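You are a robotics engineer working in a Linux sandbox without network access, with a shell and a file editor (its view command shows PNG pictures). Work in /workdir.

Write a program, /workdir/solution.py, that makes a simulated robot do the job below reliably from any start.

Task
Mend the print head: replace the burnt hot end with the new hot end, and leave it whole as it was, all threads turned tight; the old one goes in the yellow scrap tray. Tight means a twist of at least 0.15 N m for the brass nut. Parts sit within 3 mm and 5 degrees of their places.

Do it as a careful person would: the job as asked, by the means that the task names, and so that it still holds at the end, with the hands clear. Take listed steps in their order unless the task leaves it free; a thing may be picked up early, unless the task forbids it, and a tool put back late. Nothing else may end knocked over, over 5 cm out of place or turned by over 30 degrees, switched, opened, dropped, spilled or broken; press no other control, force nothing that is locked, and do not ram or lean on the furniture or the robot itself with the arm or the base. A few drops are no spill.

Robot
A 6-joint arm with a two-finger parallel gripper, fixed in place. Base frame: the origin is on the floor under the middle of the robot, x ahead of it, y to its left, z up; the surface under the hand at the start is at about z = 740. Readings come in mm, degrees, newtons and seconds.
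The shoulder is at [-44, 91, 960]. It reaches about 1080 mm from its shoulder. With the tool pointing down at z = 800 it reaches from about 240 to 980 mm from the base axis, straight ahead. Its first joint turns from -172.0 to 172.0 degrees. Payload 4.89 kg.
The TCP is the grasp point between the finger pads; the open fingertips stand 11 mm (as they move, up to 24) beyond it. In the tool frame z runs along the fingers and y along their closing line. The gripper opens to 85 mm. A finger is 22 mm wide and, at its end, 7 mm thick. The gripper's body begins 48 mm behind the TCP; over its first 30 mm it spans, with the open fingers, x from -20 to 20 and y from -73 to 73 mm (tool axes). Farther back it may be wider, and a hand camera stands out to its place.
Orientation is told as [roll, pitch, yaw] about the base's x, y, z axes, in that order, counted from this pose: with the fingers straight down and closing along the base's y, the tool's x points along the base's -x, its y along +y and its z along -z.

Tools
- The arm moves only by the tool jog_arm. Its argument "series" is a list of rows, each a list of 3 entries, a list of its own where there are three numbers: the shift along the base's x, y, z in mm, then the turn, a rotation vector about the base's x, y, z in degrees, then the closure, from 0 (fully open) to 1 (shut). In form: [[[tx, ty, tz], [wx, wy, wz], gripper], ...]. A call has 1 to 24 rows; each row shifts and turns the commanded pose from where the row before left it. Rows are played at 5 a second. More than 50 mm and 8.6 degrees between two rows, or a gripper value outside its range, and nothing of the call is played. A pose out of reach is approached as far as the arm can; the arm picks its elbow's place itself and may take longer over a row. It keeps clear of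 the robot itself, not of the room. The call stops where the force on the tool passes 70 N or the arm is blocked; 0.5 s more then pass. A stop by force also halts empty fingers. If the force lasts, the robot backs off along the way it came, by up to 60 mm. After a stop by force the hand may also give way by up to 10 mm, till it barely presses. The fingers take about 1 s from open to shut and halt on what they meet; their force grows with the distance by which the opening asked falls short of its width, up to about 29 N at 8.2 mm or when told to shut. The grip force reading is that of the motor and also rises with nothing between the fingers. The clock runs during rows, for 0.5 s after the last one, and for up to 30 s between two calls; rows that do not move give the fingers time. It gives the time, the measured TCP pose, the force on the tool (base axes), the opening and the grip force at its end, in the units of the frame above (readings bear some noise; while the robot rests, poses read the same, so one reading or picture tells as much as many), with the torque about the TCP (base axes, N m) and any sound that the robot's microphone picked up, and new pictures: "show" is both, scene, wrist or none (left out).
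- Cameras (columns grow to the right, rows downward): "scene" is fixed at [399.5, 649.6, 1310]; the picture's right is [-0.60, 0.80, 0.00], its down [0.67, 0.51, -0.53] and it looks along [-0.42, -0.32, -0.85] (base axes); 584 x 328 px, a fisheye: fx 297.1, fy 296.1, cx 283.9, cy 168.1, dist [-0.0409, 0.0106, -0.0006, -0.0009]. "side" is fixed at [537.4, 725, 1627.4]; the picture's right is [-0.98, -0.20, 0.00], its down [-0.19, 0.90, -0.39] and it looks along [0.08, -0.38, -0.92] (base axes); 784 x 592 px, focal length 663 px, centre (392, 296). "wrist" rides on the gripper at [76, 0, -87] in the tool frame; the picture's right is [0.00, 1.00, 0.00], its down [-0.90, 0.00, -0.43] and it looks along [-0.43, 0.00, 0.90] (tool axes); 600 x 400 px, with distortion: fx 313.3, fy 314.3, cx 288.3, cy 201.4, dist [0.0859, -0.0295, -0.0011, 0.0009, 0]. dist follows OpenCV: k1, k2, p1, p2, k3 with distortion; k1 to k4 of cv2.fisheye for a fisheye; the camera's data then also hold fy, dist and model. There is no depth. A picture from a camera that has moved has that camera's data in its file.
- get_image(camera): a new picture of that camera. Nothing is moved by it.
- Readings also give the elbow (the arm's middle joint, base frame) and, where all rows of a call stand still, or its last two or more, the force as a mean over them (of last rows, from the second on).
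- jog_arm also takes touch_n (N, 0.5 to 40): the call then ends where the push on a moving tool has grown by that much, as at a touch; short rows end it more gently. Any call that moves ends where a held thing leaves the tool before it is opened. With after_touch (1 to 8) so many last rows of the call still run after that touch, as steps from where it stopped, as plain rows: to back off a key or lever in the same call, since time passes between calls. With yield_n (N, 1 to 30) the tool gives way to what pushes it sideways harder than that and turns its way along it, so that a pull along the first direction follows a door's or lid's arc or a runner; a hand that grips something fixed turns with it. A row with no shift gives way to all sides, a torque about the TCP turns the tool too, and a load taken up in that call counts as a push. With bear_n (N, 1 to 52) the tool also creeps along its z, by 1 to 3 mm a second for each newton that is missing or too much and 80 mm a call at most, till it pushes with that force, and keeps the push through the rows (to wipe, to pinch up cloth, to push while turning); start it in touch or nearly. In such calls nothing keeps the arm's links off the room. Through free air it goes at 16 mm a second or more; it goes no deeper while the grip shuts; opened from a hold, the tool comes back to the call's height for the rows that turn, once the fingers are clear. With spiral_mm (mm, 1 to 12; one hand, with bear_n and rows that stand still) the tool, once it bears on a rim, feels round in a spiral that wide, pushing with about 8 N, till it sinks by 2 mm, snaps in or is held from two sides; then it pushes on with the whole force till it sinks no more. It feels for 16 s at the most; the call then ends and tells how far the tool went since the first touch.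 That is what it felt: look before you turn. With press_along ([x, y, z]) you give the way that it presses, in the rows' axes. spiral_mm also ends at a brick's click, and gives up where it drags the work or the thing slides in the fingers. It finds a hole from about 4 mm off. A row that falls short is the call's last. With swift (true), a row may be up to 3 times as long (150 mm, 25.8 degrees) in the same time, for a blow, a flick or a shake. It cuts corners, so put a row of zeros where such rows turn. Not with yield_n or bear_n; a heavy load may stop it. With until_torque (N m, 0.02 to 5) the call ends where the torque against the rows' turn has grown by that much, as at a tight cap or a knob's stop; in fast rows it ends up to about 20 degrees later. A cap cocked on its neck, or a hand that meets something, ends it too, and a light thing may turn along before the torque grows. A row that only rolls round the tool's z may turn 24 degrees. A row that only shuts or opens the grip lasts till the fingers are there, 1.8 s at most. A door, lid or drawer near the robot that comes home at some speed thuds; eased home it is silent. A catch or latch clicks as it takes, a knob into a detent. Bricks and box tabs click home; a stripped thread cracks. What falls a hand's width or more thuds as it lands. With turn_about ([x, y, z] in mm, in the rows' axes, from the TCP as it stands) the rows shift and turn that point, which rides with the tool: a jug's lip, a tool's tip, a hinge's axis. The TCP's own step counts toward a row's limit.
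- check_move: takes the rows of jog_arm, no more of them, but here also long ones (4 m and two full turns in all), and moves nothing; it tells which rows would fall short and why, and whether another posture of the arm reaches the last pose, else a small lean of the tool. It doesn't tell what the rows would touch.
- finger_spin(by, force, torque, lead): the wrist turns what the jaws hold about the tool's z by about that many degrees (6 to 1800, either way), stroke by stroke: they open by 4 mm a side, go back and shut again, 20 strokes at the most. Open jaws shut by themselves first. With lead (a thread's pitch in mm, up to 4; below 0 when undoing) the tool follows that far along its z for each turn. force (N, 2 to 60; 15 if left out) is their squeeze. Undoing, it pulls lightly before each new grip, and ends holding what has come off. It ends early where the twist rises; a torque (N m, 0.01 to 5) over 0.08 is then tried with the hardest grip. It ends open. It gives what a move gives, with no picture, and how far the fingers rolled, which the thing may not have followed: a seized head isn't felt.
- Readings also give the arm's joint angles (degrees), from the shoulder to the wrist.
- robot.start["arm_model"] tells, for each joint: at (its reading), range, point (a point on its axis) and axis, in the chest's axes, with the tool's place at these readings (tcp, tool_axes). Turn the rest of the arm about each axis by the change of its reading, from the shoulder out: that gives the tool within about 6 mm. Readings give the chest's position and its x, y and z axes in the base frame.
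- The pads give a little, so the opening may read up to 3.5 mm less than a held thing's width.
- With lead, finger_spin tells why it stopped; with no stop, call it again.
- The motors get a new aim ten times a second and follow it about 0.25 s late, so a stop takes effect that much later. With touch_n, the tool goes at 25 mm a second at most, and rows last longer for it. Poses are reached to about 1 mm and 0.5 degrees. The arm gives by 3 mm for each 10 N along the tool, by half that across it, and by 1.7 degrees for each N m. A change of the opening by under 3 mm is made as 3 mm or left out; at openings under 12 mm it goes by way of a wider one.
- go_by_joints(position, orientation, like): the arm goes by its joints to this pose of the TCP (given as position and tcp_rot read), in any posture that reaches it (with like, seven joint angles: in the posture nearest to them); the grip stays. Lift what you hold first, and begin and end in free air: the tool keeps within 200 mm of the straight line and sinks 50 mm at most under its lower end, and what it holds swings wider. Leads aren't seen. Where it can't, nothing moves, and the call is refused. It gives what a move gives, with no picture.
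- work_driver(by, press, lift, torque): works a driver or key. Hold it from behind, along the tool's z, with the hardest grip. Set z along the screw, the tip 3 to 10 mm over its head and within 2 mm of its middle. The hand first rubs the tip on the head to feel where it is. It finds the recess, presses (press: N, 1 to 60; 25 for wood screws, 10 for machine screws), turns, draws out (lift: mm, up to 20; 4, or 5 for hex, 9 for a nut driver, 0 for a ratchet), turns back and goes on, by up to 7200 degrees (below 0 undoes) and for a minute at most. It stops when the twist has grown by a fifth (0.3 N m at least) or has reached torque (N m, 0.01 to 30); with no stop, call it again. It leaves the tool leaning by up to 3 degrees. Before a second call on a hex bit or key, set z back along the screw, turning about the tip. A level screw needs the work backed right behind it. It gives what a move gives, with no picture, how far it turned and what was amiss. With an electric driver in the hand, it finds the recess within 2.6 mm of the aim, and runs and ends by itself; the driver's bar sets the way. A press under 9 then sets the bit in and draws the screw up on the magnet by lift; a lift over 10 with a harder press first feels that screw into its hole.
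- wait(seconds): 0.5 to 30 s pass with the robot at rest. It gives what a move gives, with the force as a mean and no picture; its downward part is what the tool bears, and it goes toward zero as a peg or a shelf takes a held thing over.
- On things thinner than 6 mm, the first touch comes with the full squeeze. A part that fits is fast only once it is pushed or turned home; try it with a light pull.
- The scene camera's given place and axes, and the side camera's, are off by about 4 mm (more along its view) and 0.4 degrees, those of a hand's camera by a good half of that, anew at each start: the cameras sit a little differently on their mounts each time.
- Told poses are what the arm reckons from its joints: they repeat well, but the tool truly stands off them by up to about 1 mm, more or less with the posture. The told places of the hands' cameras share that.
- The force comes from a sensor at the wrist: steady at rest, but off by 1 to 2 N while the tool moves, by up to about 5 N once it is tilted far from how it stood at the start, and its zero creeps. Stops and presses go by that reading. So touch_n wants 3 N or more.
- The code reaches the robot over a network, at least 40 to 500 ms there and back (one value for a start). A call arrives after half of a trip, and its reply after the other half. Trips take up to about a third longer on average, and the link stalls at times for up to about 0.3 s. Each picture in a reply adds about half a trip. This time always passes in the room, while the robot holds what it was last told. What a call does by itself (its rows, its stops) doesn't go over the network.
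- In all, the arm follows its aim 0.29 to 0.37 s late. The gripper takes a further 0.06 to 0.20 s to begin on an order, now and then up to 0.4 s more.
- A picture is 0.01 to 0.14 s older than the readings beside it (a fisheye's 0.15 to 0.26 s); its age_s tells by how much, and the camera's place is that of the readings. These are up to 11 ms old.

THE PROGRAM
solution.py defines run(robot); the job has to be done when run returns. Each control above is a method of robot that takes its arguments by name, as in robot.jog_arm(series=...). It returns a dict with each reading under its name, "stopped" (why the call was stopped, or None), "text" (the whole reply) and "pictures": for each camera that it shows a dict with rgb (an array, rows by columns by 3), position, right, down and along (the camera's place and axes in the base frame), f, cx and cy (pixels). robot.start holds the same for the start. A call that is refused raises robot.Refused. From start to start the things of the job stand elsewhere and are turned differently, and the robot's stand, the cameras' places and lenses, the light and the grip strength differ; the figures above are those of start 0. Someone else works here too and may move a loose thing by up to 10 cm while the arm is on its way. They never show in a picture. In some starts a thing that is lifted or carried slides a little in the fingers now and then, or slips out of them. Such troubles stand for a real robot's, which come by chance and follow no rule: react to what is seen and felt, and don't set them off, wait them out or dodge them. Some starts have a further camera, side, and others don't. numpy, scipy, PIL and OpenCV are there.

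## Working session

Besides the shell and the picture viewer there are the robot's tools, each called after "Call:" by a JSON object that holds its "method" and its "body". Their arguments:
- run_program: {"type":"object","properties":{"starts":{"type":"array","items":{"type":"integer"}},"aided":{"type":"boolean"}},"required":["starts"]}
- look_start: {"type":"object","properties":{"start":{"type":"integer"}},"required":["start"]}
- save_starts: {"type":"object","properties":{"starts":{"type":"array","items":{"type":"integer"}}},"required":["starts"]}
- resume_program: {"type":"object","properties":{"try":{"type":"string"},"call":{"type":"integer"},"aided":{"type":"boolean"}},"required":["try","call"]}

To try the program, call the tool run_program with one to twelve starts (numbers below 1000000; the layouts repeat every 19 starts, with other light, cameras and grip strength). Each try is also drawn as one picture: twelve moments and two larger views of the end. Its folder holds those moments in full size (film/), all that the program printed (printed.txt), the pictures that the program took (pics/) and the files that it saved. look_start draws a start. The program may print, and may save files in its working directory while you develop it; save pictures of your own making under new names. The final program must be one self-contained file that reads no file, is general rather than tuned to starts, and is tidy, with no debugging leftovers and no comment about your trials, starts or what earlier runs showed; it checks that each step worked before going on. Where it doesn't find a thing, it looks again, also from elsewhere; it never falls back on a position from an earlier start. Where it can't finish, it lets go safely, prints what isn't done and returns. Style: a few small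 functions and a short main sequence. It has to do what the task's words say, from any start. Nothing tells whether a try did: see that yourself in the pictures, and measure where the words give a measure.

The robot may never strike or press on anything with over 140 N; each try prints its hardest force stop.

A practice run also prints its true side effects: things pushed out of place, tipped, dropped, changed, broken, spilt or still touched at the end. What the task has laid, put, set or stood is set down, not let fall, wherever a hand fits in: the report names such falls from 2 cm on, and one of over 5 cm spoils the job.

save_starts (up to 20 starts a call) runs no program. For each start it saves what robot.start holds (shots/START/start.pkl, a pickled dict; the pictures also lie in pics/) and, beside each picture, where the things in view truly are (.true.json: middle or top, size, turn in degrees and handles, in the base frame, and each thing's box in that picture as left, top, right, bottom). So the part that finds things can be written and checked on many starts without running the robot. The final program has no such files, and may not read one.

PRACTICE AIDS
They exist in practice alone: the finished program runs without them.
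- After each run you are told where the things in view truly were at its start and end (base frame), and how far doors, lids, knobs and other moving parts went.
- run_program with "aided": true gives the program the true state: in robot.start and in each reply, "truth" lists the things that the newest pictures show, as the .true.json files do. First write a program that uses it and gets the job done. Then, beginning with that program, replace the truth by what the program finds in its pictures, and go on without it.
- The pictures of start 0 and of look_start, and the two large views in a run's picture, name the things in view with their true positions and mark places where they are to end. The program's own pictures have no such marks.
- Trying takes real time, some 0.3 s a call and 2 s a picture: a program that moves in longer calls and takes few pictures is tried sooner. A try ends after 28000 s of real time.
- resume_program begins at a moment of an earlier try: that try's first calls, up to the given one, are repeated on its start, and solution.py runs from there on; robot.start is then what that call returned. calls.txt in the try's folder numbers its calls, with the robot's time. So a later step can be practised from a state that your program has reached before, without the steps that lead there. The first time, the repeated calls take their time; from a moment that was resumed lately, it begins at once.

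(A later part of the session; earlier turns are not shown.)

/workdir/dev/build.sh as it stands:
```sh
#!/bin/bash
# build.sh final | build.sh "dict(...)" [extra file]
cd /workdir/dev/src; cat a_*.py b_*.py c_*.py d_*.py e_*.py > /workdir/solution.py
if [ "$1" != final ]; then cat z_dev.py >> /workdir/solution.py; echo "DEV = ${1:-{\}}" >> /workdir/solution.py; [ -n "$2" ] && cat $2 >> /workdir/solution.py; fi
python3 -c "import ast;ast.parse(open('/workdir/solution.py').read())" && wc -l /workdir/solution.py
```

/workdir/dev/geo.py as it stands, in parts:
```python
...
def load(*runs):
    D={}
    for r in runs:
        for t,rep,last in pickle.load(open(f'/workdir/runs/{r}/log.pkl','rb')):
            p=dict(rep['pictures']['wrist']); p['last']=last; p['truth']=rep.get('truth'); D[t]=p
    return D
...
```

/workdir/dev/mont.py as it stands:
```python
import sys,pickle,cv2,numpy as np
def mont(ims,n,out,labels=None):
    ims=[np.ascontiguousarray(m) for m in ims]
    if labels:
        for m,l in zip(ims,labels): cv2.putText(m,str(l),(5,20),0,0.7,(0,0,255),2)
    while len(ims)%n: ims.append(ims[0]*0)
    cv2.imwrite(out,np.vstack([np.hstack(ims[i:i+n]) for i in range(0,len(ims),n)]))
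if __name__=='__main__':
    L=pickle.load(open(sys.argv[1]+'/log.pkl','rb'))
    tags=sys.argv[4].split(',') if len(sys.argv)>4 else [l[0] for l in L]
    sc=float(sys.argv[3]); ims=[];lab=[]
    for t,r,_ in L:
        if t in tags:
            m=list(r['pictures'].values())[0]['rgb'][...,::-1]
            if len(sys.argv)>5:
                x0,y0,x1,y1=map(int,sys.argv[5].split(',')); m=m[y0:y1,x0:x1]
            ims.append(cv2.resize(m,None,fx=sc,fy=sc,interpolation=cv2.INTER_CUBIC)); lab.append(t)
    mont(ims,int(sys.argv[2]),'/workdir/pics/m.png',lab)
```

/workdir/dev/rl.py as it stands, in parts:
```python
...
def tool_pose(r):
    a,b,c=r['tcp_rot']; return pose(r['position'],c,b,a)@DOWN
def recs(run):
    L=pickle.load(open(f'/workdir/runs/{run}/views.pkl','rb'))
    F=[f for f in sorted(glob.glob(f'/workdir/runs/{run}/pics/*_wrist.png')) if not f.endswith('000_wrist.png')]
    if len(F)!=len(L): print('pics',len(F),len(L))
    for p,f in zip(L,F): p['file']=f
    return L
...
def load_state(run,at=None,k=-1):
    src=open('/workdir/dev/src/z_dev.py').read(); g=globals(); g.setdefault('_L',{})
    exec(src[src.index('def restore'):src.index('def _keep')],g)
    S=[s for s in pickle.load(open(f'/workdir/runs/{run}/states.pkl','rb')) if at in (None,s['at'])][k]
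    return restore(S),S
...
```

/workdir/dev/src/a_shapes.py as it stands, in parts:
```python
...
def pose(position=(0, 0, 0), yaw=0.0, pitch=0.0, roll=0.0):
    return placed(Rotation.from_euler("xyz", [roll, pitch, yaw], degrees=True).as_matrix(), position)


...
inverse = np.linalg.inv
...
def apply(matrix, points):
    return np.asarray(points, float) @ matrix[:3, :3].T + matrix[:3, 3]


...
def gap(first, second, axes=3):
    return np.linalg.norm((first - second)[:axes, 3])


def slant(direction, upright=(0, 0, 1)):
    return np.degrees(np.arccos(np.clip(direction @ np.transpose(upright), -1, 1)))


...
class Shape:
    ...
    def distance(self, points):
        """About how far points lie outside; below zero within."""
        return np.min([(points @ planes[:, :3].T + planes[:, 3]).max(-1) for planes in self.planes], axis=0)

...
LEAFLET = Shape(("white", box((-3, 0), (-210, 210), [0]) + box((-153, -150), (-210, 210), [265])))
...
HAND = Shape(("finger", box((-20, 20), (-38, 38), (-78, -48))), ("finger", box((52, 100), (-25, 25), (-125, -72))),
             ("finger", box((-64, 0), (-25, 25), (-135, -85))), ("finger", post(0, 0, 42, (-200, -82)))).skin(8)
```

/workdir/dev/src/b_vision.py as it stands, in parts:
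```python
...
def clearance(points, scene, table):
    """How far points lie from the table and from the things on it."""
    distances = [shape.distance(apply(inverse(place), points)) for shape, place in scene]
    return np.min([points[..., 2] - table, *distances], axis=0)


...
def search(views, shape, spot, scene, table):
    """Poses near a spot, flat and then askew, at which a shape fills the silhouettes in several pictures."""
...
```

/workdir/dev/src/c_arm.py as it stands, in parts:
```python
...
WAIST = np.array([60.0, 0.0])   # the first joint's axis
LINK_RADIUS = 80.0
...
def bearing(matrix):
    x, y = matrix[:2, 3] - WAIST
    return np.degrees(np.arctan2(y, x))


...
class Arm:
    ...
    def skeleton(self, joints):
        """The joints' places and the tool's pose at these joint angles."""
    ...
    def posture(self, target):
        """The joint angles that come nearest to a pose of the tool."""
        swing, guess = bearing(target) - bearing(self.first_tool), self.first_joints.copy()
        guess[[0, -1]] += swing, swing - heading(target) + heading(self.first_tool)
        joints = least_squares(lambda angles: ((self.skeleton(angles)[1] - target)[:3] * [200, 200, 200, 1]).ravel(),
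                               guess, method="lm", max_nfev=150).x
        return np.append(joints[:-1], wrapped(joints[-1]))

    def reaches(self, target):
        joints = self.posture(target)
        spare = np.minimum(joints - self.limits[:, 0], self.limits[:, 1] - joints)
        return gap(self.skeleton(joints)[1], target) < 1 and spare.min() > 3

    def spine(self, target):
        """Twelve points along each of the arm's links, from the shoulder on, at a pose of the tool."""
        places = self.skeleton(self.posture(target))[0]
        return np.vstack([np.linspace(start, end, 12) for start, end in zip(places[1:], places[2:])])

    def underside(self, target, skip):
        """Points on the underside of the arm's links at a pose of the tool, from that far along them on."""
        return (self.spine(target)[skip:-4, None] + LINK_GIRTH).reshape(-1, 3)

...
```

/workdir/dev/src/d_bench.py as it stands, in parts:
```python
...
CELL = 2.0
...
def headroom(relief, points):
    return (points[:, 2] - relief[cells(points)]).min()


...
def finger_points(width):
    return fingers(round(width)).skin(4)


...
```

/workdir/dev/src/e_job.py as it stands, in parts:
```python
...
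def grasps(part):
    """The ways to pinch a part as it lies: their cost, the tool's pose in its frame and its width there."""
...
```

Call:
{"method": "run_program", "body": {"starts": [87,273,227,219,274,288,294,248,272,206,266,216], "aided": true}}

```text
start 87: the program ran to its end; ended at 652 s after 153 calls; force stops 0; side effects: none; picture: runs/041_start87/film.png
truly, at the start (base frame, mm): spare print head middle [692.0, 630.0, 780.0], turned 136.0 degrees; new hot end middle [722.0, 421.0, 755.0], turned 142.0 degrees; fan shroud middle [701.0, 639.0, 795.0], turned 136.0 degrees; brass nut middle [670.0, 669.0, 819.0], turned 136.0 degrees; burnt hot end middle [703.0, 642.0, 787.0], turned 136.0 degrees; yellow scrap tray top [491.0, 724.0, 744.0], turned 122.0 degrees
truly, at the end (base frame, mm): spare print head middle [692.0, 631.0, 780.0], turned 136.0 degrees; new hot end middle [703.0, 642.0, 787.0], turned 137.0 degrees; fan shroud middle [701.0, 639.0, 795.0], turned 136.0 degrees; brass nut middle [670.0, 669.0, 819.0], turned 50.0 degrees; burnt hot end middle [490.0, 725.0, 755.0], turned 149.0 degrees; yellow scrap tray top [491.0, 724.0, 744.0], turned 122.0 degrees; yellow scrap tray middle [491.0, 724.0, 752.0], turned 122.0 degrees; spares tray middle [727.0, 428.0, 746.0], turned 142.0 degrees; leaflet middle [417.0, 372.0, 873.0], turned 139.0 degrees
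t 652 cpu 13 pics 33 spiral new

start 273: the program ran to its end; ended at 651 s after 153 calls; force stops 0; side effects: none; picture: runs/041_start273/film.png
truly, at the start (base frame, mm): spare print head middle [446.0, 483.0, 780.0], turned 114.0 degrees; new hot end middle [610.0, 379.0, 755.0], turned 114.0 degrees; fan shroud middle [457.0, 488.0, 795.0], turned 114.0 degrees; brass nut middle [439.0, 527.0, 819.0], turned 114.0 degrees; burnt hot end middle [460.0, 490.0, 787.0], turned 114.0 degrees; yellow scrap tray top [355.0, 654.0, 744.0], turned 137.0 degrees; spares tray middle [618.0, 383.0, 746.0], turned 114.0 degrees; leaflet middle [267.0, 297.0, 873.0], turned 131.0 degrees
truly, at the end (base frame, mm): spare print head middle [446.0, 483.0, 780.0], turned 114.0 degrees; new hot end middle [460.0, 490.0, 787.0], turned 115.0 degrees; fan shroud middle [456.0, 488.0, 795.0], turned 114.0 degrees; brass nut middle [439.0, 527.0, 819.0], turned -64.0 degrees; burnt hot end middle [356.0, 654.0, 755.0], turned 156.0 degrees; yellow scrap tray top [355.0, 654.0, 744.0], turned 137.0 degrees; yellow scrap tray middle [355.0, 654.0, 752.0], turned 137.0 degrees; leaflet middle [267.0, 297.0, 873.0], turned 131.0 degrees; spares tray middle [618.0, 383.0, 746.0], turned 114.0 degrees
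t 651 cpu 13 pics 34

start 227: the program ran to its end; ended at 677 s after 167 calls; force stops 0; side effects: none; picture: runs/041_start227/film.png
truly, at the start (base frame, mm): spare print head middle [608.0, 509.0, 780.0], turned 160.0 degrees; new hot end middle [650.0, 290.0, 755.0], turned 144.0 degrees; fan shroud middle [612.0, 520.0, 795.0], turned 160.0 degrees; brass nut middle [571.0, 535.0, 819.0], turned 160.0 degrees; burnt hot end middle [613.0, 524.0, 787.0], turned 160.0 degrees; yellow scrap tray top [401.0, 574.0, 744.0], turned 140.0 degrees; yellow t-shirt middle [196.0, 764.0, 771.0], its own corners (two of the hem, then the upper outer ends) [[152.0, 760.0, 742.0], [201.0, 794.0, 741.0], [234.0, 848.0, 741.0], [188.0, 704.0, 741.0]], the middle of its top edge [246.0, 792.0, 762.0], 20% lying open; leaflet middle [363.0, 237.0, 873.0], turned 132.0 degrees; yellow scrap tray middle [401.0, 574.0, 752.0], turned 140.0 degrees
truly, at the end (base frame, mm): spare print head middle [608.0, 509.0, 780.0], turned 160.0 degrees; new hot end middle [613.0, 524.0, 787.0], turned 161.0 degrees; fan shroud middle [612.0, 520.0, 795.0], turned 161.0 degrees; brass nut middle [571.0, 534.0, 819.0], turned -24.0 degrees; burnt hot end middle [402.0, 573.0, 755.0], turned 149.0 degrees; yellow scrap tray top [401.0, 574.0, 744.0], turned 140.0 degrees; yellow scrap tray middle [401.0, 574.0, 752.0], turned 140.0 degrees; spares tray middle [655.0, 297.0, 746.0], turned 144.0 degrees; leaflet middle [363.0, 237.0, 873.0], turned 132.0 degrees
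t 677 cpu 22 pics 39

start 219: the program ran to its end; ended at 617 s after 145 calls; force stops 0; side effects: none; picture: runs/041_start219/film.png
truly, at the start (base frame, mm): spare print head middle [650.0, 415.0, 780.0], turned 166.0 degrees; new hot end middle [787.0, 272.0, 755.0], turned 125.0 degrees; fan shroud middle [653.0, 427.0, 795.0], turned 166.0 degrees; brass nut middle [612.0, 437.0, 819.0], turned 166.0 degrees; burnt hot end middle [654.0, 430.0, 787.0], turned 166.0 degrees; yellow scrap tray top [498.0, 547.0, 744.0], turned 170.0 degrees; leaflet middle [471.0, 199.0, 873.0], turned 137.0 degrees
truly, at the end (base frame, mm): spare print head middle [650.0, 415.0, 780.0], turned 166.0 degrees; new hot end middle [655.0, 431.0, 787.0], turned 166.0 degrees; fan shroud middle [653.0, 427.0, 795.0], turned 166.0 degrees; brass nut middle [612.0, 438.0, 819.0], turned -30.0 degrees; burnt hot end middle [499.0, 546.0, 755.0], turned 141.0 degrees; yellow scrap tray top [498.0, 547.0, 744.0], turned 170.0 degrees; yellow scrap tray middle [498.0, 547.0, 752.0], turned 170.0 degrees; leaflet middle [471.0, 199.0, 873.0], turned 137.0 degrees; spares tray middle [794.0, 277.0, 746.0], turned 125.0 degrees
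t 617 cpu 13 pics 33

start 274: the program ran to its end; ended at 663 s after 161 calls; force stops 0; side effects: none; picture: runs/041_start274/film.png
truly, at the start (base frame, mm): spare print head middle [630.0, 387.0, 780.0], turned 172.0 degrees; new hot end middle [825.0, 308.0, 755.0], turned 157.0 degrees; fan shroud middle [631.0, 399.0, 795.0], turned 172.0 degrees; brass nut middle [589.0, 405.0, 819.0], turned 172.0 degrees; burnt hot end middle [632.0, 403.0, 787.0], turned 172.0 degrees; yellow scrap tray top [534.0, 560.0, 744.0], turned 124.0 degrees; leaflet middle [478.0, 237.0, 873.0], turned 135.0 degrees
truly, at the end (base frame, mm): spare print head middle [630.0, 387.0, 780.0], turned 172.0 degrees; new hot end middle [632.0, 403.0, 787.0], turned 172.0 degrees; fan shroud middle [631.0, 400.0, 795.0], turned 173.0 degrees; brass nut middle [589.0, 405.0, 819.0], turned -34.0 degrees; burnt hot end middle [534.0, 560.0, 755.0], turned 139.0 degrees; yellow scrap tray top [534.0, 560.0, 744.0], turned 124.0 degrees; leaflet middle [478.0, 237.0, 873.0], turned 135.0 degrees; yellow scrap tray middle [534.0, 560.0, 752.0], turned 124.0 degrees; spares tray middle [828.0, 315.0, 746.0], turned 157.0 degrees
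t 663 cpu 20 pics 38

start 288: the program ran to its end; ended at 1724 s after 352 calls; force stops 0; side effects: none; picture: runs/041_start288/film.png
truly, at the start (base frame, mm): spare print head middle [615.0, 417.0, 780.0], turned 112.0 degrees; new hot end middle [780.0, 335.0, 755.0], turned 139.0 degrees; fan shroud middle [626.0, 422.0, 795.0], turned 112.0 degrees; brass nut middle [610.0, 461.0, 819.0], turned 112.0 degrees; burnt hot end middle [630.0, 423.0, 787.0], turned 112.0 degrees; yellow scrap tray top [492.0, 603.0, 744.0], turned 137.0 degrees; yellow t-shirt middle [302.0, 800.0, 771.0], its own corners (two of the hem, then the upper outer ends) [[258.0, 795.0, 742.0], [307.0, 829.0, 741.0], [340.0, 883.0, 741.0], [294.0, 740.0, 741.0]], the middle of its top edge [352.0, 828.0, 762.0], 20% lying open
truly, at the end (base frame, mm): spare print head middle [615.0, 417.0, 780.0], turned 113.0 degrees; new hot end middle [629.0, 424.0, 787.0], turned -66.0 degrees; fan shroud middle [626.0, 423.0, 795.0], turned 113.0 degrees; brass nut middle [609.0, 462.0, 819.0], turned 112.0 degrees; burnt hot end middle [492.0, 603.0, 755.0], turned 144.0 degrees; yellow scrap tray top [492.0, 603.0, 744.0], turned 137.0 degrees; yellow scrap tray middle [492.0, 603.0, 752.0], turned 137.0 degrees; leaflet middle [417.0, 280.0, 873.0], turned 135.0 degrees; spares tray middle [786.0, 341.0, 746.0], turned 139.0 degrees
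t 1724 cpu 70 pics 80 slip@43 slip@241

start 294: the program ran to its end; ended at 551 s after 151 calls; force stops 0; side effects: none; picture: runs/041_start294/film.png
truly, at the start (base frame, mm): spare print head middle [639.0, 518.0, 780.0], turned 91.0 degrees; new hot end middle [693.0, 319.0, 755.0], turned 129.0 degrees; fan shroud middle [651.0, 519.0, 795.0], turned 91.0 degrees; brass nut middle [650.0, 562.0, 819.0], turned 91.0 degrees; burnt hot end middle [654.0, 519.0, 787.0], turned 91.0 degrees; yellow scrap tray top [436.0, 626.0, 744.0], turned 130.0 degrees; leaflet middle [395.0, 264.0, 873.0], turned 132.0 degrees; spares tray middle [700.0, 324.0, 746.0], turned 129.0 degrees
truly, at the end (base frame, mm): spare print head middle [639.0, 518.0, 780.0], turned 91.0 degrees; new hot end middle [654.0, 519.0, 787.0], turned 90.0 degrees; fan shroud middle [651.0, 519.0, 795.0], turned 91.0 degrees; brass nut middle [822.0, 605.0, 752.0], turned 45.0 degrees; burnt hot end middle [436.0, 627.0, 755.0], turned 149.0 degrees; yellow scrap tray top [436.0, 626.0, 744.0], turned 130.0 degrees; spares tray middle [700.0, 324.0, 746.0], turned 129.0 degrees; yellow scrap tray middle [436.0, 626.0, 752.0], turned 130.0 degrees; leaflet middle [395.0, 264.0, 873.0], turned 132.0 degrees
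The print head is not mended: the brass nut lies where the fingers cannot get at it
t 551 cpu 87 pics 38

start 248: the program ran to its end; ended at 746 s after 192 calls; force stops 0; side effects: none; picture: runs/041_start248/film.png
truly, at the start (base frame, mm): spare print head middle [533.0, 478.0, 780.0], turned 152.0 degrees; new hot end middle [670.0, 373.0, 755.0], turned 134.0 degrees; fan shroud middle [539.0, 488.0, 795.0], turned 152.0 degrees; brass nut middle [501.0, 509.0, 819.0], turned 152.0 degrees; burnt hot end middle [541.0, 492.0, 787.0], turned 152.0 degrees; yellow scrap tray top [396.0, 664.0, 744.0], turned 118.0 degrees; leaflet middle [334.0, 310.0, 873.0], turned 138.0 degrees; spares tray middle [676.0, 379.0, 746.0], turned 134.0 degrees
truly, at the end (base frame, mm): spare print head middle [533.0, 478.0, 780.0], turned 152.0 degrees; new hot end middle [541.0, 492.0, 787.0], turned 151.0 degrees; fan shroud middle [538.0, 488.0, 795.0], turned 152.0 degrees; brass nut middle [501.0, 509.0, 819.0], turned 25.0 degrees; burnt hot end middle [396.0, 662.0, 755.0], turned 153.0 degrees; yellow scrap tray top [396.0, 664.0, 744.0], turned 118.0 degrees; yellow scrap tray middle [396.0, 664.0, 752.0], turned 118.0 degrees; leaflet middle [334.0, 310.0, 873.0], turned 138.0 degrees; spares tray middle [676.0, 379.0, 746.0], turned 134.0 degrees
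t 746 cpu 55 pics 45

start 272: the program ran to its end; ended at 697 s after 188 calls; force stops 0; side effects: none; picture: runs/041_start272/film.png
truly, at the start (base frame, mm): spare print head middle [636.0, 499.0, 780.0], turned 134.0 degrees; new hot end middle [747.0, 307.0, 755.0], turned 137.0 degrees; fan shroud middle [644.0, 508.0, 795.0], turned 134.0 degrees; brass nut middle [615.0, 539.0, 819.0], turned 134.0 degrees; burnt hot end middle [647.0, 510.0, 787.0], turned 134.0 degrees; yellow scrap tray top [473.0, 588.0, 744.0], turned 154.0 degrees; leaflet middle [407.0, 210.0, 873.0], turned 135.0 degrees; spares tray middle [752.0, 313.0, 746.0], turned 137.0 degrees
truly, at the end (base frame, mm): spare print head middle [636.0, 499.0, 780.0], turned 134.0 degrees; new hot end middle [647.0, 511.0, 787.0], turned 134.0 degrees; fan shroud middle [645.0, 508.0, 795.0], turned 134.0 degrees; brass nut middle [615.0, 539.0, 819.0], turned -80.0 degrees; burnt hot end middle [471.0, 589.0, 755.0], turned -35.0 degrees; yellow scrap tray top [471.0, 589.0, 744.0], turned 155.0 degrees; yellow scrap tray middle [471.0, 589.0, 752.0], turned 155.0 degrees; spares tray middle [752.0, 313.0, 746.0], turned 137.0 degrees; leaflet middle [407.0, 210.0, 873.0], turned 135.0 degrees
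t 697 cpu 36 pics 44 slip@72

start 206: the program ran to its end; ended at 672 s after 170 calls; force stops 0; side effects: none; picture: runs/041_start206/film.png
truly, at the start (base frame, mm): spare print head middle [509.0, 469.0, 780.0], turned 147.0 degrees; new hot end middle [666.0, 380.0, 755.0], turned 135.0 degrees; fan shroud middle [516.0, 479.0, 795.0], turned 147.0 degrees; brass nut middle [480.0, 502.0, 819.0], turned 147.0 degrees; burnt hot end middle [518.0, 482.0, 787.0], turned 147.0 degrees; yellow scrap tray top [400.0, 633.0, 744.0], turned 152.0 degrees; leaflet middle [332.0, 324.0, 873.0], turned 133.0 degrees; yellow scrap tray middle [400.0, 633.0, 752.0], turned 152.0 degrees
truly, at the end (base frame, mm): spare print head middle [510.0, 469.0, 780.0], turned 147.0 degrees; new hot end middle [518.0, 482.0, 787.0], turned 147.0 degrees; fan shroud middle [516.0, 479.0, 795.0], turned 148.0 degrees; brass nut middle [480.0, 502.0, 819.0], turned 46.0 degrees; burnt hot end middle [401.0, 633.0, 755.0], turned 153.0 degrees; yellow scrap tray top [400.0, 633.0, 744.0], turned 152.0 degrees; leaflet middle [332.0, 324.0, 873.0], turned 133.0 degrees; yellow scrap tray middle [400.0, 633.0, 752.0], turned 152.0 degrees; spares tray middle [671.0, 385.0, 746.0], turned 135.0 degrees
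t 672 cpu 20 pics 40 slip@122

start 266: the program ran to its end; ended at 628 s after 144 calls; force stops 0; side effects: none; picture: runs/041_start266/film.png
truly, at the start (base frame, mm): spare print head middle [563.0, 331.0, 780.0], turned 109.0 degrees; new hot end middle [740.0, 220.0, 755.0], turned 137.0 degrees; fan shroud middle [575.0, 335.0, 795.0], turned 109.0 degrees; brass nut middle [561.0, 375.0, 819.0], turned 109.0 degrees; burnt hot end middle [578.0, 336.0, 787.0], turned 109.0 degrees; yellow scrap tray top [471.0, 534.0, 744.0], turned 130.0 degrees; leaflet middle [398.0, 182.0, 873.0], turned 136.0 degrees; spares tray middle [745.0, 226.0, 746.0], turned 137.0 degrees
truly, at the end (base frame, mm): spare print head middle [563.0, 331.0, 780.0], turned 109.0 degrees; new hot end middle [578.0, 336.0, 787.0], turned 109.0 degrees; fan shroud middle [574.0, 336.0, 795.0], turned 109.0 degrees; brass nut middle [560.0, 376.0, 819.0], turned -98.0 degrees; burnt hot end middle [470.0, 534.0, 755.0], turned 143.0 degrees; yellow scrap tray top [471.0, 534.0, 744.0], turned 130.0 degrees; yellow scrap tray middle [471.0, 534.0, 752.0], turned 130.0 degrees; leaflet middle [398.0, 182.0, 873.0], turned 136.0 degrees; spares tray middle [745.0, 226.0, 746.0], turned 137.0 degrees
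t 628 cpu 12 pics 33

start 216: the program ran to its end; ended at 622 s after 148 calls; force stops 0; side effects: none; picture: runs/041_start216/film.png
truly, at the start (base frame, mm): spare print head middle [446.0, 483.0, 780.0], turned 114.0 degrees; new hot end middle [610.0, 379.0, 755.0], turned 114.0 degrees; fan shroud middle [457.0, 488.0, 795.0], turned 114.0 degrees; brass nut middle [439.0, 527.0, 819.0], turned 114.0 degrees; burnt hot end middle [460.0, 490.0, 787.0], turned 114.0 degrees; yellow scrap tray top [355.0, 654.0, 744.0], turned 137.0 degrees; leaflet middle [267.0, 297.0, 873.0], turned 131.0 degrees; spares tray middle [618.0, 383.0, 746.0], turned 114.0 degrees
truly, at the end (base frame, mm): spare print head middle [446.0, 483.0, 780.0], turned 114.0 degrees; new hot end middle [460.0, 489.0, 787.0], turned 114.0 degrees; fan shroud middle [457.0, 488.0, 795.0], turned 114.0 degrees; brass nut middle [439.0, 527.0, 819.0], turned -96.0 degrees; burnt hot end middle [356.0, 655.0, 755.0], turned 155.0 degrees; yellow scrap tray top [355.0, 654.0, 744.0], turned 137.0 degrees; yellow scrap tray middle [355.0, 654.0, 752.0], turned 137.0 degrees; leaflet middle [267.0, 297.0, 873.0], turned 131.0 degrees; spares tray middle [618.0, 383.0, 746.0], turned 114.0 degrees
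t 622 cpu 12 pics 34
```

```bash
cd /workdir; dev/ev 041_start294 041_start288 041_start248 041_start272; dev/lg 041_start294 28 52; echo ...; dev/lg 041_start294 124 151 'J spares\|J scrap\|J print'
```

```text
== 041_start294
150 S 0 nut (815,611,751|94 t90) q52,53 T -45 t90 err [-1,1,0]
== 041_start288
43 SLIP nut
58 S 0 nut (610,461,818|11 t0) q58,58 T -88 t0 err [0,0,0]
88 S 1 nut (609,461,818|-142 t0) q59,59 T -91 t0 err [0,0,0]
119 S 2 nut (609,461,818|-85 t0) q56,56 T -91 t0 err [0,0,0]
148 S 3 nut (609,461,818|-73 t0) q56,56 T -90 t0 err [0,0,0]
179 S 4 nut (609,461,818|128 t0) q55,56 T -91 t0 err [0,0,0]
241 SLIP new
256 S 5 new (719,370,751|138 t90) q18,22 T 53 t72 err [1,0,0]
256   G 60 74 tilt 40 cost 38 up [0,0,-1] lay 50
282 S 6 new (810,173,751|-167 t180) q27,27 T -167 t180 err [0,0,0]
== 041_start248
134 S 0 nut (642,702,740|-152 t0) q65,65 T -224 t0 err [1,0,0]
134   G 25 39 tilt 25 cost 12 up [0,0,1] lay 25
158 S 1 nut (739,220,740|-10 t0) q64,64 T -200 t0 err [1,0,0]
== 041_start272
72 SLIP burnt
90 S 0 burnt (550,570,750|85 t0) q28,31 T -95 t100 err [0,0,0]
90   G 16 24 tilt 25 cost 13 up [0,0,1] lay 25
119 S 1 burnt (467,585,755|-125 t180) q16,19 T -125 t101 err [-1,-1,0]
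28 ra.settle t67 [649.3,562.8,878.4] [0.2,0.2,91.2] F [0.1,-0.4,-0.2] w 39.8  
29 ra.feel t70 [649.4,560.6,839.9] [-0.3,0.1,91.2] F [0,-0.4,0.5] w 39.8  
30 seen_at.look PIC
  J print head (650.4,518.9,740.1|1 t0) q 0.46 moved 0.1 true yaw 1 t0 err [-0.8,0.6,0.2]
31 ra.settle t72 [649.4,561.8,839] [0.2,0.1,91.2] F [0.1,-0.7,0.5] w 39.8  
32 unscrew.spin t137 [649.7,561.4,840.9] [0.2,0.1,91.1] F [0,-0.1,-0.4] w 37.8  rolled -720.0
33 unscrew.spin t201 [649.9,561.7,842.6] [0.2,0.4,91.1] F [-0.5,0.1,-0.4] w 37.8  rolled -720.0
34 unscrew.spin t265 [649.5,562.1,844.4] [-0.4,0.8,91.2] F [-0.3,0.1,-0.2] w 37.8  rolled -720.0
35 unscrew.settle t266 [649.8,561.7,845.2] [0,0,91.2] F [0,-0.2,0.1] w 37.8  
36 unscrew.spin t286 [649.8,562,850.2] [0.1,-0.3,-178.7] F [0.3,-0.9,-0.6] w 25.0 STOP it has come off its thread and is still held rolled -270.0
37 take_hold.set_width t287 [649.8,562,850.2] [0.1,-0.3,-178.7] F [0.4,-0.8,-0.7] w 25.0  
38 grab.take_hold t289 [649.7,562,866.2] [0.1,-0.2,-178.7] F [0.9,-0.2,-0.4] w 25.0  
39 set_down.travel t294 [579.9,672.7,802.1] [0,0.1,52.1] F [0.6,-0.6,0] w 25.0  
40 set_down.feel t299 [580,672.5,767.7] [0,0.1,52.2] F [0.2,-0.2,0.2] w 25.0 STOP TOUCH
41 let_go.set_width t301 [579.9,672.5,767.7] [0,0.1,52.2] F [0,-0.3,0] w 38.6  
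42 set_down.let_go t302 [579.9,672.7,797.8] [0,0,52.2] F [0.4,-1.1,-0.5] w 38.6  
43 set_down.look PIC
  J brass nut (579.6,673.2,740.1|-35 t0) q 0.65 moved 1.2 true yaw -219 t0 err [-0.4,1.2,0.1]
44 ra.travel t307 [650.2,519,863.8] [0,-0.1,91.3] F [0.1,0.2,0.1] w 38.6  
45 ra.set_width t309 [650.1,519.1,863.9] [-0.1,0,91.3] F [0,0,0] w 56.2  
46 seen_at.look PIC
  J print head (650,519.3,740.1|1 t0) q 0.43 moved 0.5 true yaw 1 t0 err [-1.2,1,0.2]
47 ra.feel t313 [650.4,519.2,824.9] [-0.1,-0.1,91.3] F [0.3,0.1,0.9] w 56.2  
48 seen_at.look PIC
  J print head (650,519.3,740.1|1 t0) q 0.34 moved 0.0 true yaw 1 t0 err [-1.2,1,0.2]
49 ra.settle t314 [650.1,519.3,823.9] [-0.1,0,91.3] F [0.7,-0.2,0.4] w 56.2  
50 take_hold.set_width t316 [649.7,519.1,823.7] [0.2,-0.1,91.3] F [0.4,-0.4,0.1] w 42.1  
51 grab.take_hold t318 [649.8,518.7,838.9] [0.2,0,91.3] F [0.5,-0.4,-0.4] w 42.1  
52 set_down.travel t322 [783.7,444.2,819.7] [0.1,0.1,31.5] F [-0.5,-0.2,-0.5] w 42.1  
...
124 ra.settle t451 [579.5,673.7,766.9] [-0.5,0,54.8] F [-0.1,-0.8,0.7] w 38.6  
125 ra.settle t452 [579.6,672.5,767] [0.2,-0.1,54.8] F [0,-0.2,1] w 38.6  
126 take_hold.set_width t454 [579.6,672.4,766.9] [0.2,-0.1,54.8] F [-0.1,-0.3,1.2] w 25.0  
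127 grab.take_hold t456 [579.4,672.4,782.2] [0.2,-0.1,54.8] F [0.4,0.1,-1.1] w 25.0  
128 insert.travel t459 [650.1,561.9,857.4] [0.1,0.2,90.9] F [0.1,0.1,0.2] w 25.0  
129 insert.look PIC
      hold brass nut [-1.9,0.6,1.4] [0.2,0.1,-0.1] true yaw -183 t0 err [-0.5,1.7,-1]
130 insert.settle t461 [650.2,560.3,852.3] [0.2,-0.3,91.4] F [0.4,-0.4,0] w 25.0  
131 insert.look PIC
      hold brass nut [-1.4,0.3,1.4] [0.2,0.1,-0.1] true yaw -182 t0 err [-0.2,1.8,-1.1]
132 insert.feel t464 [648.8,560.4,847.9] [0.2,-0.3,90.9] F [0.3,0,0.7] w 25.0 STOP TOUCH
133 tighten.spin t486 [650.3,559.8,844.9] [0.4,0.3,60.8] F [-0.3,-0.4,0.3] w 0.0 STOP the grip shut on nothing rolled 210.0
134 let_go.set_width t488 [650.3,559.8,844.9] [0.4,0.3,60.8] F [-0.3,-0.8,0.4] w 38.6  
135 refit.let_go t490 [650,559.9,875.2] [0.4,0.3,60.8] F [-0.1,0.1,-0.1] w 38.6  
136 seated.look PIC
  J brass nut (651.9,562.5,813.2|1 t1) q 0.00 moved 2.8 true yaw -45 t90 err [-170,-42.5,68.2]
137 seated.locate t492 [650.3,560.1,915.3] [0.4,0.3,60.8] F [-0.1,-0.2,0.1] w 38.6  
138 locate.set_width t493 [650.3,560.1,915.1] [0.4,0.3,60.8] F [-0.1,-0.4,0.1] w 85.0  
139 look_at.travel t496 [650.3,560,1000.6] [0.4,0.3,60.8] F [1,0.6,-0.2] w 85.0  
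140 look_at.travel t498 [620.5,533.3,999.2] [0.1,-0.1,43.7] F [0.6,0.6,0.5] w 85.0  
141 look_at.look PIC
      hint (824,606,740.1|-0 t0) [822,605,752]
142 look_at.travel t504 [744.8,523.7,829.7] [0.1,0.1,173.5] F [0.1,-0.3,0.3] w 85.0  
143 look_at.look PIC
144 look_at.travel t508 [744.8,522.8,829.6] [-0.3,0,83.3] F [0.5,0.3,0.3] w 85.0  
145 look_at.look PIC
146 look_at.travel t512 [725.2,547.3,829.8] [-0.1,-0.1,-6.4] F [1,-0.9,-0.2] w 85.0  
147 look_at.look PIC
148 look_at.travel t515 [721.6,545.1,859.3] [-0.1,-0.1,-6.4] F [0.3,0.5,0.7] w 85.0  
149 look_at.travel t518 [722,543.5,859.4] [0.2,0,-96.8] F [0.1,0.2,0.2] w 85.0  
150 look_at.look PIC
   ## search 0 brass nut (815.9,611.5,751.6|94 t90) q [0.52,0.53] true yaw -45 t90 err [-1.2,1.5,-0.4] 5s
151 withdraw t551 [701.6,527,960.1] [0.2,0,-96.7] F [0.9,0.2,0.2] w 85.0  
```

```bash
cd /workdir/dev; cat > t_294.py <<'E'
from rl import *
import collections
B,S=load_state('041_start294','choose_grasp')
part=B.nut; print(part.place[:3,3],part.place[:3,2],np.linalg.norm(part.place[:2,3]-WAIST),bearing(part.place))
scene, relief = B.scene(part), B.relief(margin=CELL)
C=collections.Counter(); rows=[]
G=sorted(grasps(part),key=lambda g:g[0]); print(len(G))
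for c,grasp,width in G[::3]:
    tool=part.place@grasp
    a=headroom(relief, apply(tool, HAND))>2
    b=all(clearance(apply(tool, finger_points(o)), scene, B.table).min() > -1 for o in (width+5,width))
    if not(a and b): C[(a,b)]+=1; continue
    j=B.arm.posture(tool); e=gap(B.arm.skeleton(j)[1],tool)
    r=B.arm.reaches(tool); u=headroom(relief,B.arm.underside(tool,12)); s=clearance(B.arm.spine(tool)[:12],B.scene(),B.table).min()
    C[(a,b,r,u>0,s>LINK_RADIUS)]+=1
    if r: rows.append((c,slant(-tool[:3,2]),u,s,*j))
print(C); R=np.array(rows); print(R[np.argsort(-R[:,3])[:5]] if len(R) else None); print(B.arm.limits.T); print(B.arm.pivots)
E
OMP_NUM_THREADS=1 python3 t_294.py
cat > t_nutstat.py <<'E'
import glob,re,numpy as np
np.set_printoptions(precision=1,suppress=True,linewidth=200)
rows=[]
for f in sorted(glob.glob('/workdir/runs/0[234]*/dev.txt')):
    L=open(f).read().split('\n'); hold=None; head=None
    for i,l in enumerate(L):
        m=re.search(r'hold brass nut (\[.*?\]) .*err (\[.*\])',l)
        if m: hold=eval(m[1]),eval(m[2])
        m=re.search(r'feel_table.feel t\d+ (\[.*?\])',l)
        if m: tz=eval(m[1])[2]
        m=re.search(r'insert.feel t\d+ (\[.*?\])',l)
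        if m and hold and ('tighten' in L[i+1] or 'tighten' in L[i+2] or 'tighten' in L[i+3]):
            nxt=[x for x in L[i+1:i+4] if 'tighten' in x][0]
            rows.append((f.split('/')[-2],eval(m[1])[2]-(tz-23.7)-105,hold,'SPIRAL' if 'tighten' not in L[i+1] else '',nxt.split('STOP')[-1][:30] if 'STOP' in nxt else '')); hold=None
print(len(rows)); A=np.array([[r[1],*r[2][0],*r[2][1]] for r in rows]); print(np.percentile(A,[0,5,25,50,75,95,100],axis=0))
for r in sorted(rows,key=lambda r:-r[1])[:16]: print(r[0],round(r[1],1),*r[2:])
E
python3 t_nutstat.py
```

```text
[815.94 611.52 751.56] [ 0.7  -0.71 -0.  ] 972.3145095300284 38.97137287493191
1656
Counter({(np.True_, False): 205, (np.True_, True, np.False_, np.False_, np.False_): 182, (np.False_, False): 58, (np.True_, True, np.True_, np.False_, np.False_): 44, (np.False_, True): 43, (np.True_, True, np.True_, np.True_, np.False_): 20})
[[220.84  30.    22.35  69.6   28.31  68.2   50.89 148.09  81.97 165.92]
 [222.43  30.    22.54  69.41  28.31  68.24  50.78 148.03  81.97 -14.08]
 [216.48  35.    12.83  68.79  28.06  68.36  53.19 155.42  80.64 166.45]
 [211.61  35.    13.04  68.64  28.07  68.39  53.09 155.36  80.64 -13.54]
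 [218.05  40.    -5.33  68.36  27.7   68.45  56.61 163.83  79.27 -12.99]]
[[-170.  -95.    2.  -66. -170. -175.]
 [ 170.  112.  164.  273.  170.  175.]]
[[  60.    -0.1  959.9]
 [  24.   133.1  959.9]
 [  75.5   11.3 1384.5]
 [ 436.7  109.  1267.7]
 [ 403.6  231.6 1267.7]
 [ 500.1  257.7 1167.7]]
69
[[-1.  -2.7 -1.2 -0.7 -1.9 -1.5 -2.3]
 [-0.6 -2.1 -0.9 -0.4 -1.8 -1.4 -1.7]
 [-0.2 -1.5 -0.5  0.  -1.1 -0.3 -1. ]
 [ 0.  -0.7  0.1  0.5 -0.3  0.4 -0.5]
 [ 0.5  0.8  0.7  1.1  0.3  0.7  0.2]
 [ 2.7  1.3  1.1  1.9  1.1  1.7  1. ]
 [ 4.2  2.4  1.3  3.7  1.8  1.8  1.7]]
023_start12 4.2 ([0.9, -0.5, 2.4], [1.0, 0.9, 0.6])  
025_start41 3.2 ([-1.5, 0.8, 3.7], [0.1, -1.2, -0.2])  
041_start294 2.8 ([-1.4, 0.3, 1.4], [-0.2, 1.8, -1.1])   the grip shut on nothing roll
040_start77777 2.7 ([-1.4, -0.8, 2.0], [-0.3, 0.5, -1.2])  
040_start87 2.6 ([-2.0, 0.8, 1.1], [-1.8, 0.7, -1.0])   the grip shut on nothing roll
024_start7 2.3 ([1.0, 0.1, 1.1], [-0.2, -0.3, -0.7])  
033_start57 2.2 ([-2.6, 1.3, 1.2], [-1.8, 1.7, -0.8])  
040_start230 2.0 ([-1.1, -0.7, 0.9], [-0.5, 0.4, -1.8])  
041_start216 2.0 ([-0.8, 0.7, 3.4], [-1.1, 0.2, -1.4])  
034_start73 1.1 ([-2.1, 0.9, 0.3], [-1.7, 0.0, -1.4])  
025_start40 0.8 ([-2.0, -0.1, 0.5], [-1.2, 0.6, -0.2])  
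034_start69 0.8 ([-2.2, 0.8, 1.6], [-0.5, 0.8, -0.8])  
033_start62 0.8 ([-1.2, 0.3, 0.7], [-0.5, -0.6, 0.2])  
025_start46 0.7 ([0.9, -0.9, 1.6], [-0.2, 1.1, -1.0])  
040_start215 0.6 ([-0.6, -0.8, 0.5], [-0.3, 0.2, 0.1])  
041_start273 0.6 ([1.1, 0.2, 0.3], [0.3, -0.6, 0.1])  
```

```bash
cd /workdir/dev; cat mkres.py; cat > t_link.py <<'E'
from rl import *
import re,os
from multiprocessing import Pool
def work(run):
    try: B,S=load_state(run,'withdraw')
    except Exception: return []
    if not hasattr(B.arm,'pivots'): return []
    L=pickle.load(open(f'/workdir/runs/{run}/views.pkl','rb'))
    T=[(p['n'],t) for p in L for t in p['truth'] or [] if t['name']=='leaflet']
    if not T: return []
    t=T[0][1]; P=pose((*t['centre'][:2], 740), t['yaw'] - 90) @ pose((96.5, 0, 0))
    moved=[n for n,u in T if np.linalg.norm(np.subtract(u['centre'],t['centre']))>1.5]; first=moved[0] if moved else 1e9
    out=[]
    for l in open(f'/workdir/runs/{run}/dev.txt'):
        m=re.match(r'(\d+) (\S+) t\d+ (\[.*?\]) (\[.*?\])',l)
        if m and int(m[1])<first:
            p,r=eval(m[3]),eval(m[4])
            if np.hypot(p[0]-60,p[1])<760: continue
            sp=B.arm.spine(tool_pose(dict(position=p,tcp_rot=r))); d=LEAFLET.distance(apply(inverse(P),sp))
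            out.append((round(d[:12].min()),round(d[12:24].min()),run,int(m[1]),m[2][-25:],first if moved else 0))
    return sorted(out)[:3 if moved else 1]+(sorted(out,key=lambda r:r[1])[:1])
runs=[f.split('/')[-2] for f in sorted(glob.glob('/workdir/runs/0[234]*/states.pkl'))]
with Pool(2) as P: R=sum(P.map(work,runs),[])
for r in sorted(set(R))[:14]: print(r)
print()
for r in sorted(set(R),key=lambda r:r[1])[:6]: print(r)
E
OMP_NUM_THREADS=1 timeout 560 python3 t_link.py
```

```text
# mkres.py RUN at part k "body" -> /tmp/res.py, prints call number
import sys,pickle,base64,zlib
run,at,part,k,body=sys.argv[1:6]
S=[s for s in pickle.load(open(f'/workdir/runs/{run}/states.pkl','rb')) if s['at']==at and s['part'].startswith(part)][int(k)]
open('/tmp/res.py','w').write(f"import base64 as _b64\n_S=_pk.loads(_zl.decompress(_b64.b85decode({base64.b85encode(zlib.compress(pickle.dumps(S)))!r})))\ndef _res(robot):\n    bench=restore(_S,robot); _L['n']=_S['n']\n"+''.join('    '+l+'\n' for l in body.splitlines())+"DEV['run']=_res\n")
print('call',S['n'])
(53, 62, '040_start87', 95, 'refit.let_go', 96)
(55, 62, '040_start87', 93, 'refit.insert', 96)
(55, 62, '040_start87', 94, 'refit.let_go.set_width', 96)
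(55, 65, '021_start11', 118, '.grab.reach_around.travel', 120)
(55, 138, '020_start7', 258, 'refit.set_down.feel', 0)
(57, 67, '021_start11', 119, 'ab.reach_around.set_width', 120)
(60, 98, '020_start1', 219, 'refit.grab.settle', 0)
(62, 112, '021_start14', 291, 'refit.grab.settle', 0)
(63, 70, '041_start87', 98, 'refit.insert.feel', 0)
(65, 72, '024_start11', 145, 'refit.insert.settle', 0)
(66, 77, '021_start11', 21, '.grab.reach_around.travel', 120)
(66, 77, '025_start49', 24, '.grab.reach_around.travel', 0)
(67, 79, '033_start68', 133, 'refit.tighten.spin', 0)
(67, 86, '023_start12', 366, 'refit.set_down.feel', 0)

(80, 52, '023_start10', 205, '.grab.take_hold.set_width', 292)
(80, 52, '023_start10', 204, 'refit.grab.feel', 292)
(97, 55, '021_start3', 392, 'refit.grab.feel', 0)
(80, 57, '023_start10', 229, 'refit.grab.feel', 292)
(92, 57, '021_start10', 118, 'put_aside.set_down.feel', 0)
(55, 62, '040_start87', 94, 'refit.let_go.set_width', 96)
```

```bash
cd /workdir; dev/lg 040_start87 84 97 | cut -c1-120; echo; dev/lg 041_start87 90 101 | cut -c1-120
```

```text
84 seen_at.look PIC
  J new hot end (719.4,418,755.5|54 t0) q 0.18 moved 0.7 true yaw 52 t0 err [-0.5,-0.1,0.5]
85 ra.settle t388 [719.7,417.7,775.5] [0,0,53.9] F [0.3,0.4,0.2] w 36.5  
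86 take_hold.set_width t390 [719.7,417.7,775.5] [0,0,53.9] F [0.2,0.4,0.1] w 22.1  
87 grab.take_hold t391 [719.9,418.2,790.9] [0,0,53.9] F [0.3,0.6,-0.8] w 22.1  
88 insert.travel t396 [698.6,638.7,831.4] [-0.1,0.1,46] F [0.1,0.4,-0.5] w 22.1  
89 insert.look PIC
      hold new hot end [0,-0.4,0.3] [-0.7,-0.6,0.2] true yaw 46 t3 err [-0.6,0.3,0.4]
  J print head (699.5,638.9,740.3|46 t0) q 0.41 moved 0.3 true yaw 46 t0 err [-0.9,0.1,0.4]
90 insert.settle t397 [699,639.1,822.9] [-0.6,0.6,46] F [0.2,0.3,-0.1] w 22.1  
91 insert.look PIC
      hold new hot end [-0.1,-0.3,0.3] [-0.8,-2.2,0.3] true yaw 46 t3 err [-0.9,0,0]
  J print head (699.3,639.1,740.3|46 t0) q 0.42 moved 0.2 true yaw 46 t0 err [-1.1,0.3,0.4]
92 insert.feel t401 [699.9,639.2,811.9] [-0.9,1.8,46.5] F [0,-0.1,-0.1] w 22.1  
93 refit.insert t408 [699.1,639.9,809.9] [-1.1,1.8,45.1] F [0.6,0.3,1] w 22.1 STOP stopped in row 2: it sank and bears a
94 let_go.set_width t410 [699.1,640,809.4] [-1.1,1.8,45.1] F [0.4,0.4,0.3] w 36.5  
95 refit.let_go t412 [699.7,641.4,841.4] [-1.1,1.6,45.1] F [0.1,0.5,-0.3] w 36.5  
   ## MOVED leaflet [417,372,873] 139.0 -> [423,376,873] 138.0
96 seated.look PIC
  J print head (699.5,638.9,740.3|46 t0) q 0.38 moved 0.2 true yaw 46 t0 err [-0.9,0.1,0.4]
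  J new hot end (699.4,638.5,789.0|46 t0) q 0.18 moved 1.8 true yaw 46 t0 err [-2.1,-0.9,2]
97 ra.travel t417 [493.1,547.9,823.3] [0,0.3,51.8] F [0.4,0.6,-0.1] w 36.5  

90 seen_at.look PIC
  J new hot end (719.4,418,755.7|54 t0) q 0.24 moved 0.3 true yaw 52 t0 err [-0.5,-0.1,0.7]
91 take_hold.set_width t392 [719.6,417.6,775.3] [-0.1,0.4,54.8] F [0.1,0.5,0.6] w 22.1  
92 grab.take_hold t394 [719.9,417.5,790.5] [-0.1,0.4,54.8] F [0.3,0.3,-0.8] w 22.1  
93 insert.travel t398 [698.3,637.6,831.5] [0.1,0.2,46.6] F [0.2,0.2,-0.3] w 22.1  
94 insert.look PIC
      hold new hot end [-0.1,0.2,-0.1] [-0.5,-1.2,0.1] true yaw 47 t4 err [-1.2,-0.2,0]
  J print head (699.2,638.9,740.5|46 t0) q 0.48 moved 0.2 true yaw 46 t0 err [-1.2,0.1,0.6]
95 insert.settle t399 [700,638.5,822.8] [-0.3,1.1,46.2] F [0.1,0.1,-0.2] w 22.1  
96 insert.settle t400 [698.8,638.6,823.1] [-0.7,0.9,46.1] F [0.1,0.4,-0.4] w 22.1  
97 insert.look PIC
      hold new hot end [-0.5,0.2,-0.1] [-0.9,-1.3,0.1] true yaw 46 t3 err [-1.5,-0.1,0.5]
  J print head (699.3,639.4,740.5|46 t0) q 0.53 moved 0.5 true yaw 46 t0 err [-1.2,0.6,0.6]
98 insert.feel t404 [698.7,638.9,813.6] [-0.9,1.4,46.2] F [0.6,0.8,0.5] w 22.1 STOP TOUCH
99 refit.insert t410 [698.4,639.3,809.5] [-0.5,0.7,47] F [0.3,1.2,-0.1] w 21.8 STOP stopped in row 2: it sank and bears 
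100 let_go.set_width t412 [698.5,639.3,809.6] [-0.5,0.7,47.1] F [0.2,0.5,0.2] w 36.5  
101 refit.let_go t414 [698.3,639.3,839.7] [-0.5,0.7,47.1] F [0,0.5,-0.4] w 36.5  
```

```bash
cd /workdir/dev; python3 mkres.py 041_start294 insert brass 0 'arm, nut = bench.arm, bench.nut
for off in ((-1.3,-1.6),(0,0),(0,0.7),(2.5,2),(4.5,-2)):
    centre = pose((650.0+off[0],561.9+off[1],858),90.9) @ DOWN
    bench.travel(centre); arm.settle(raised(centre,-6))
    arm.feel(raised(centre,-14.5),step=1.2); z0=arm.tool[:3,3].copy()
    arm.jog(STILL, bear_n=5, spiral_mm=4)
    print(off,z0,arm.tool[:3,3].round(1),arm.reading["contact_force"],arm.stop[17:]); print("   ",[k for k in arm.reading if k not in robot.start])
    arm.move(raised(arm.tool,10),step=4)'; cd ..; dev/build.sh "{}" /tmp/res.py
```

```text
call 127
1518 /workdir/solution.py
```

Call:
{"method": "resume_program", "body": {"try": "041_start294", "call": 127, "aided": true}}

```text
start 294: the program ran to its end; ended at 538 s after 28 calls; force stops 0; side effects: head nut is still touched; picture: runs/042_start294/film.png
truly, at the start (base frame, mm): spare print head middle [639.0, 518.0, 780.0], turned 91.0 degrees; new hot end middle [693.0, 319.0, 755.0], turned 129.0 degrees; fan shroud middle [651.0, 519.0, 795.0], turned 91.0 degrees; brass nut middle [650.0, 562.0, 819.0], turned 91.0 degrees; burnt hot end middle [654.0, 519.0, 787.0], turned 91.0 degrees; yellow scrap tray top [436.0, 626.0, 744.0], turned 130.0 degrees; leaflet middle [395.0, 264.0, 873.0], turned 132.0 degrees; spares tray middle [700.0, 324.0, 746.0], turned 129.0 degrees
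truly, at the end (base frame, mm): spare print head middle [638.0, 519.0, 780.0], turned 91.0 degrees; new hot end middle [653.0, 519.0, 787.0], turned 91.0 degrees; fan shroud middle [650.0, 519.0, 795.0], turned 91.0 degrees; brass nut middle [658.0, 564.0, 833.0], turned -111.0 degrees; burnt hot end middle [436.0, 627.0, 755.0], turned 149.0 degrees; yellow scrap tray top [436.0, 626.0, 744.0], turned 130.0 degrees; yellow scrap tray middle [436.0, 626.0, 752.0], turned 130.0 degrees; spares tray middle [700.0, 324.0, 746.0], turned 129.0 degrees; leaflet middle [395.0, 264.0, 873.0], turned 132.0 degrees
(-1.3, -1.6) [649.5 560.9 845.2] [649.5 557.9 844.6] [-0.1, 0.0, 0.7]  it sank and bears again, or is held from two sides; the commanded pose is now the measured one
    ['mean force', 'the tool went since the first touch', 'stopped in row 2']
(0, 0) [650.3 561.5 847.8] [649.  558.3 844.9] [0.6, 0.5, 0.8]  it sank and bears again, or is held from two sides; the commanded pose is now the measured one
    ['mean force', 'the tool went since the first touch', 'stopped in row 2']
(0, 0.7) [650.3 562.9 847.9] [648.6 559.  844.9] [1.0, -0.2, 0.8]  it sank and bears again, or is held from two sides; the commanded pose is now the measured one
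    ['mean force', 'the tool went since the first touch', 'stopped in row 2']
(2.5, 2) [652.2 564.1 847.9] [656.8 570.4 838.7] [0.3, -0.4, 0.9]  it sank and bears again, or is held from two sides; the commanded pose is now the measured one
    ['mean force', 'the tool went since the first touch', 'stopped in row 2']
(4.5, -2) [654.5 559.9 847.7] [658.3 560.9 843.8] [0.2, -0.2, 0.0]  it sank and bears again, or is held from two sides; the commanded pose is now the measured one
    ['mean force', 'the tool went since the first touch', 'stopped in row 2']
t 537 cpu 1 pics 0 spiral brass spiral brass spiral brass spiral brass spiral brass
```

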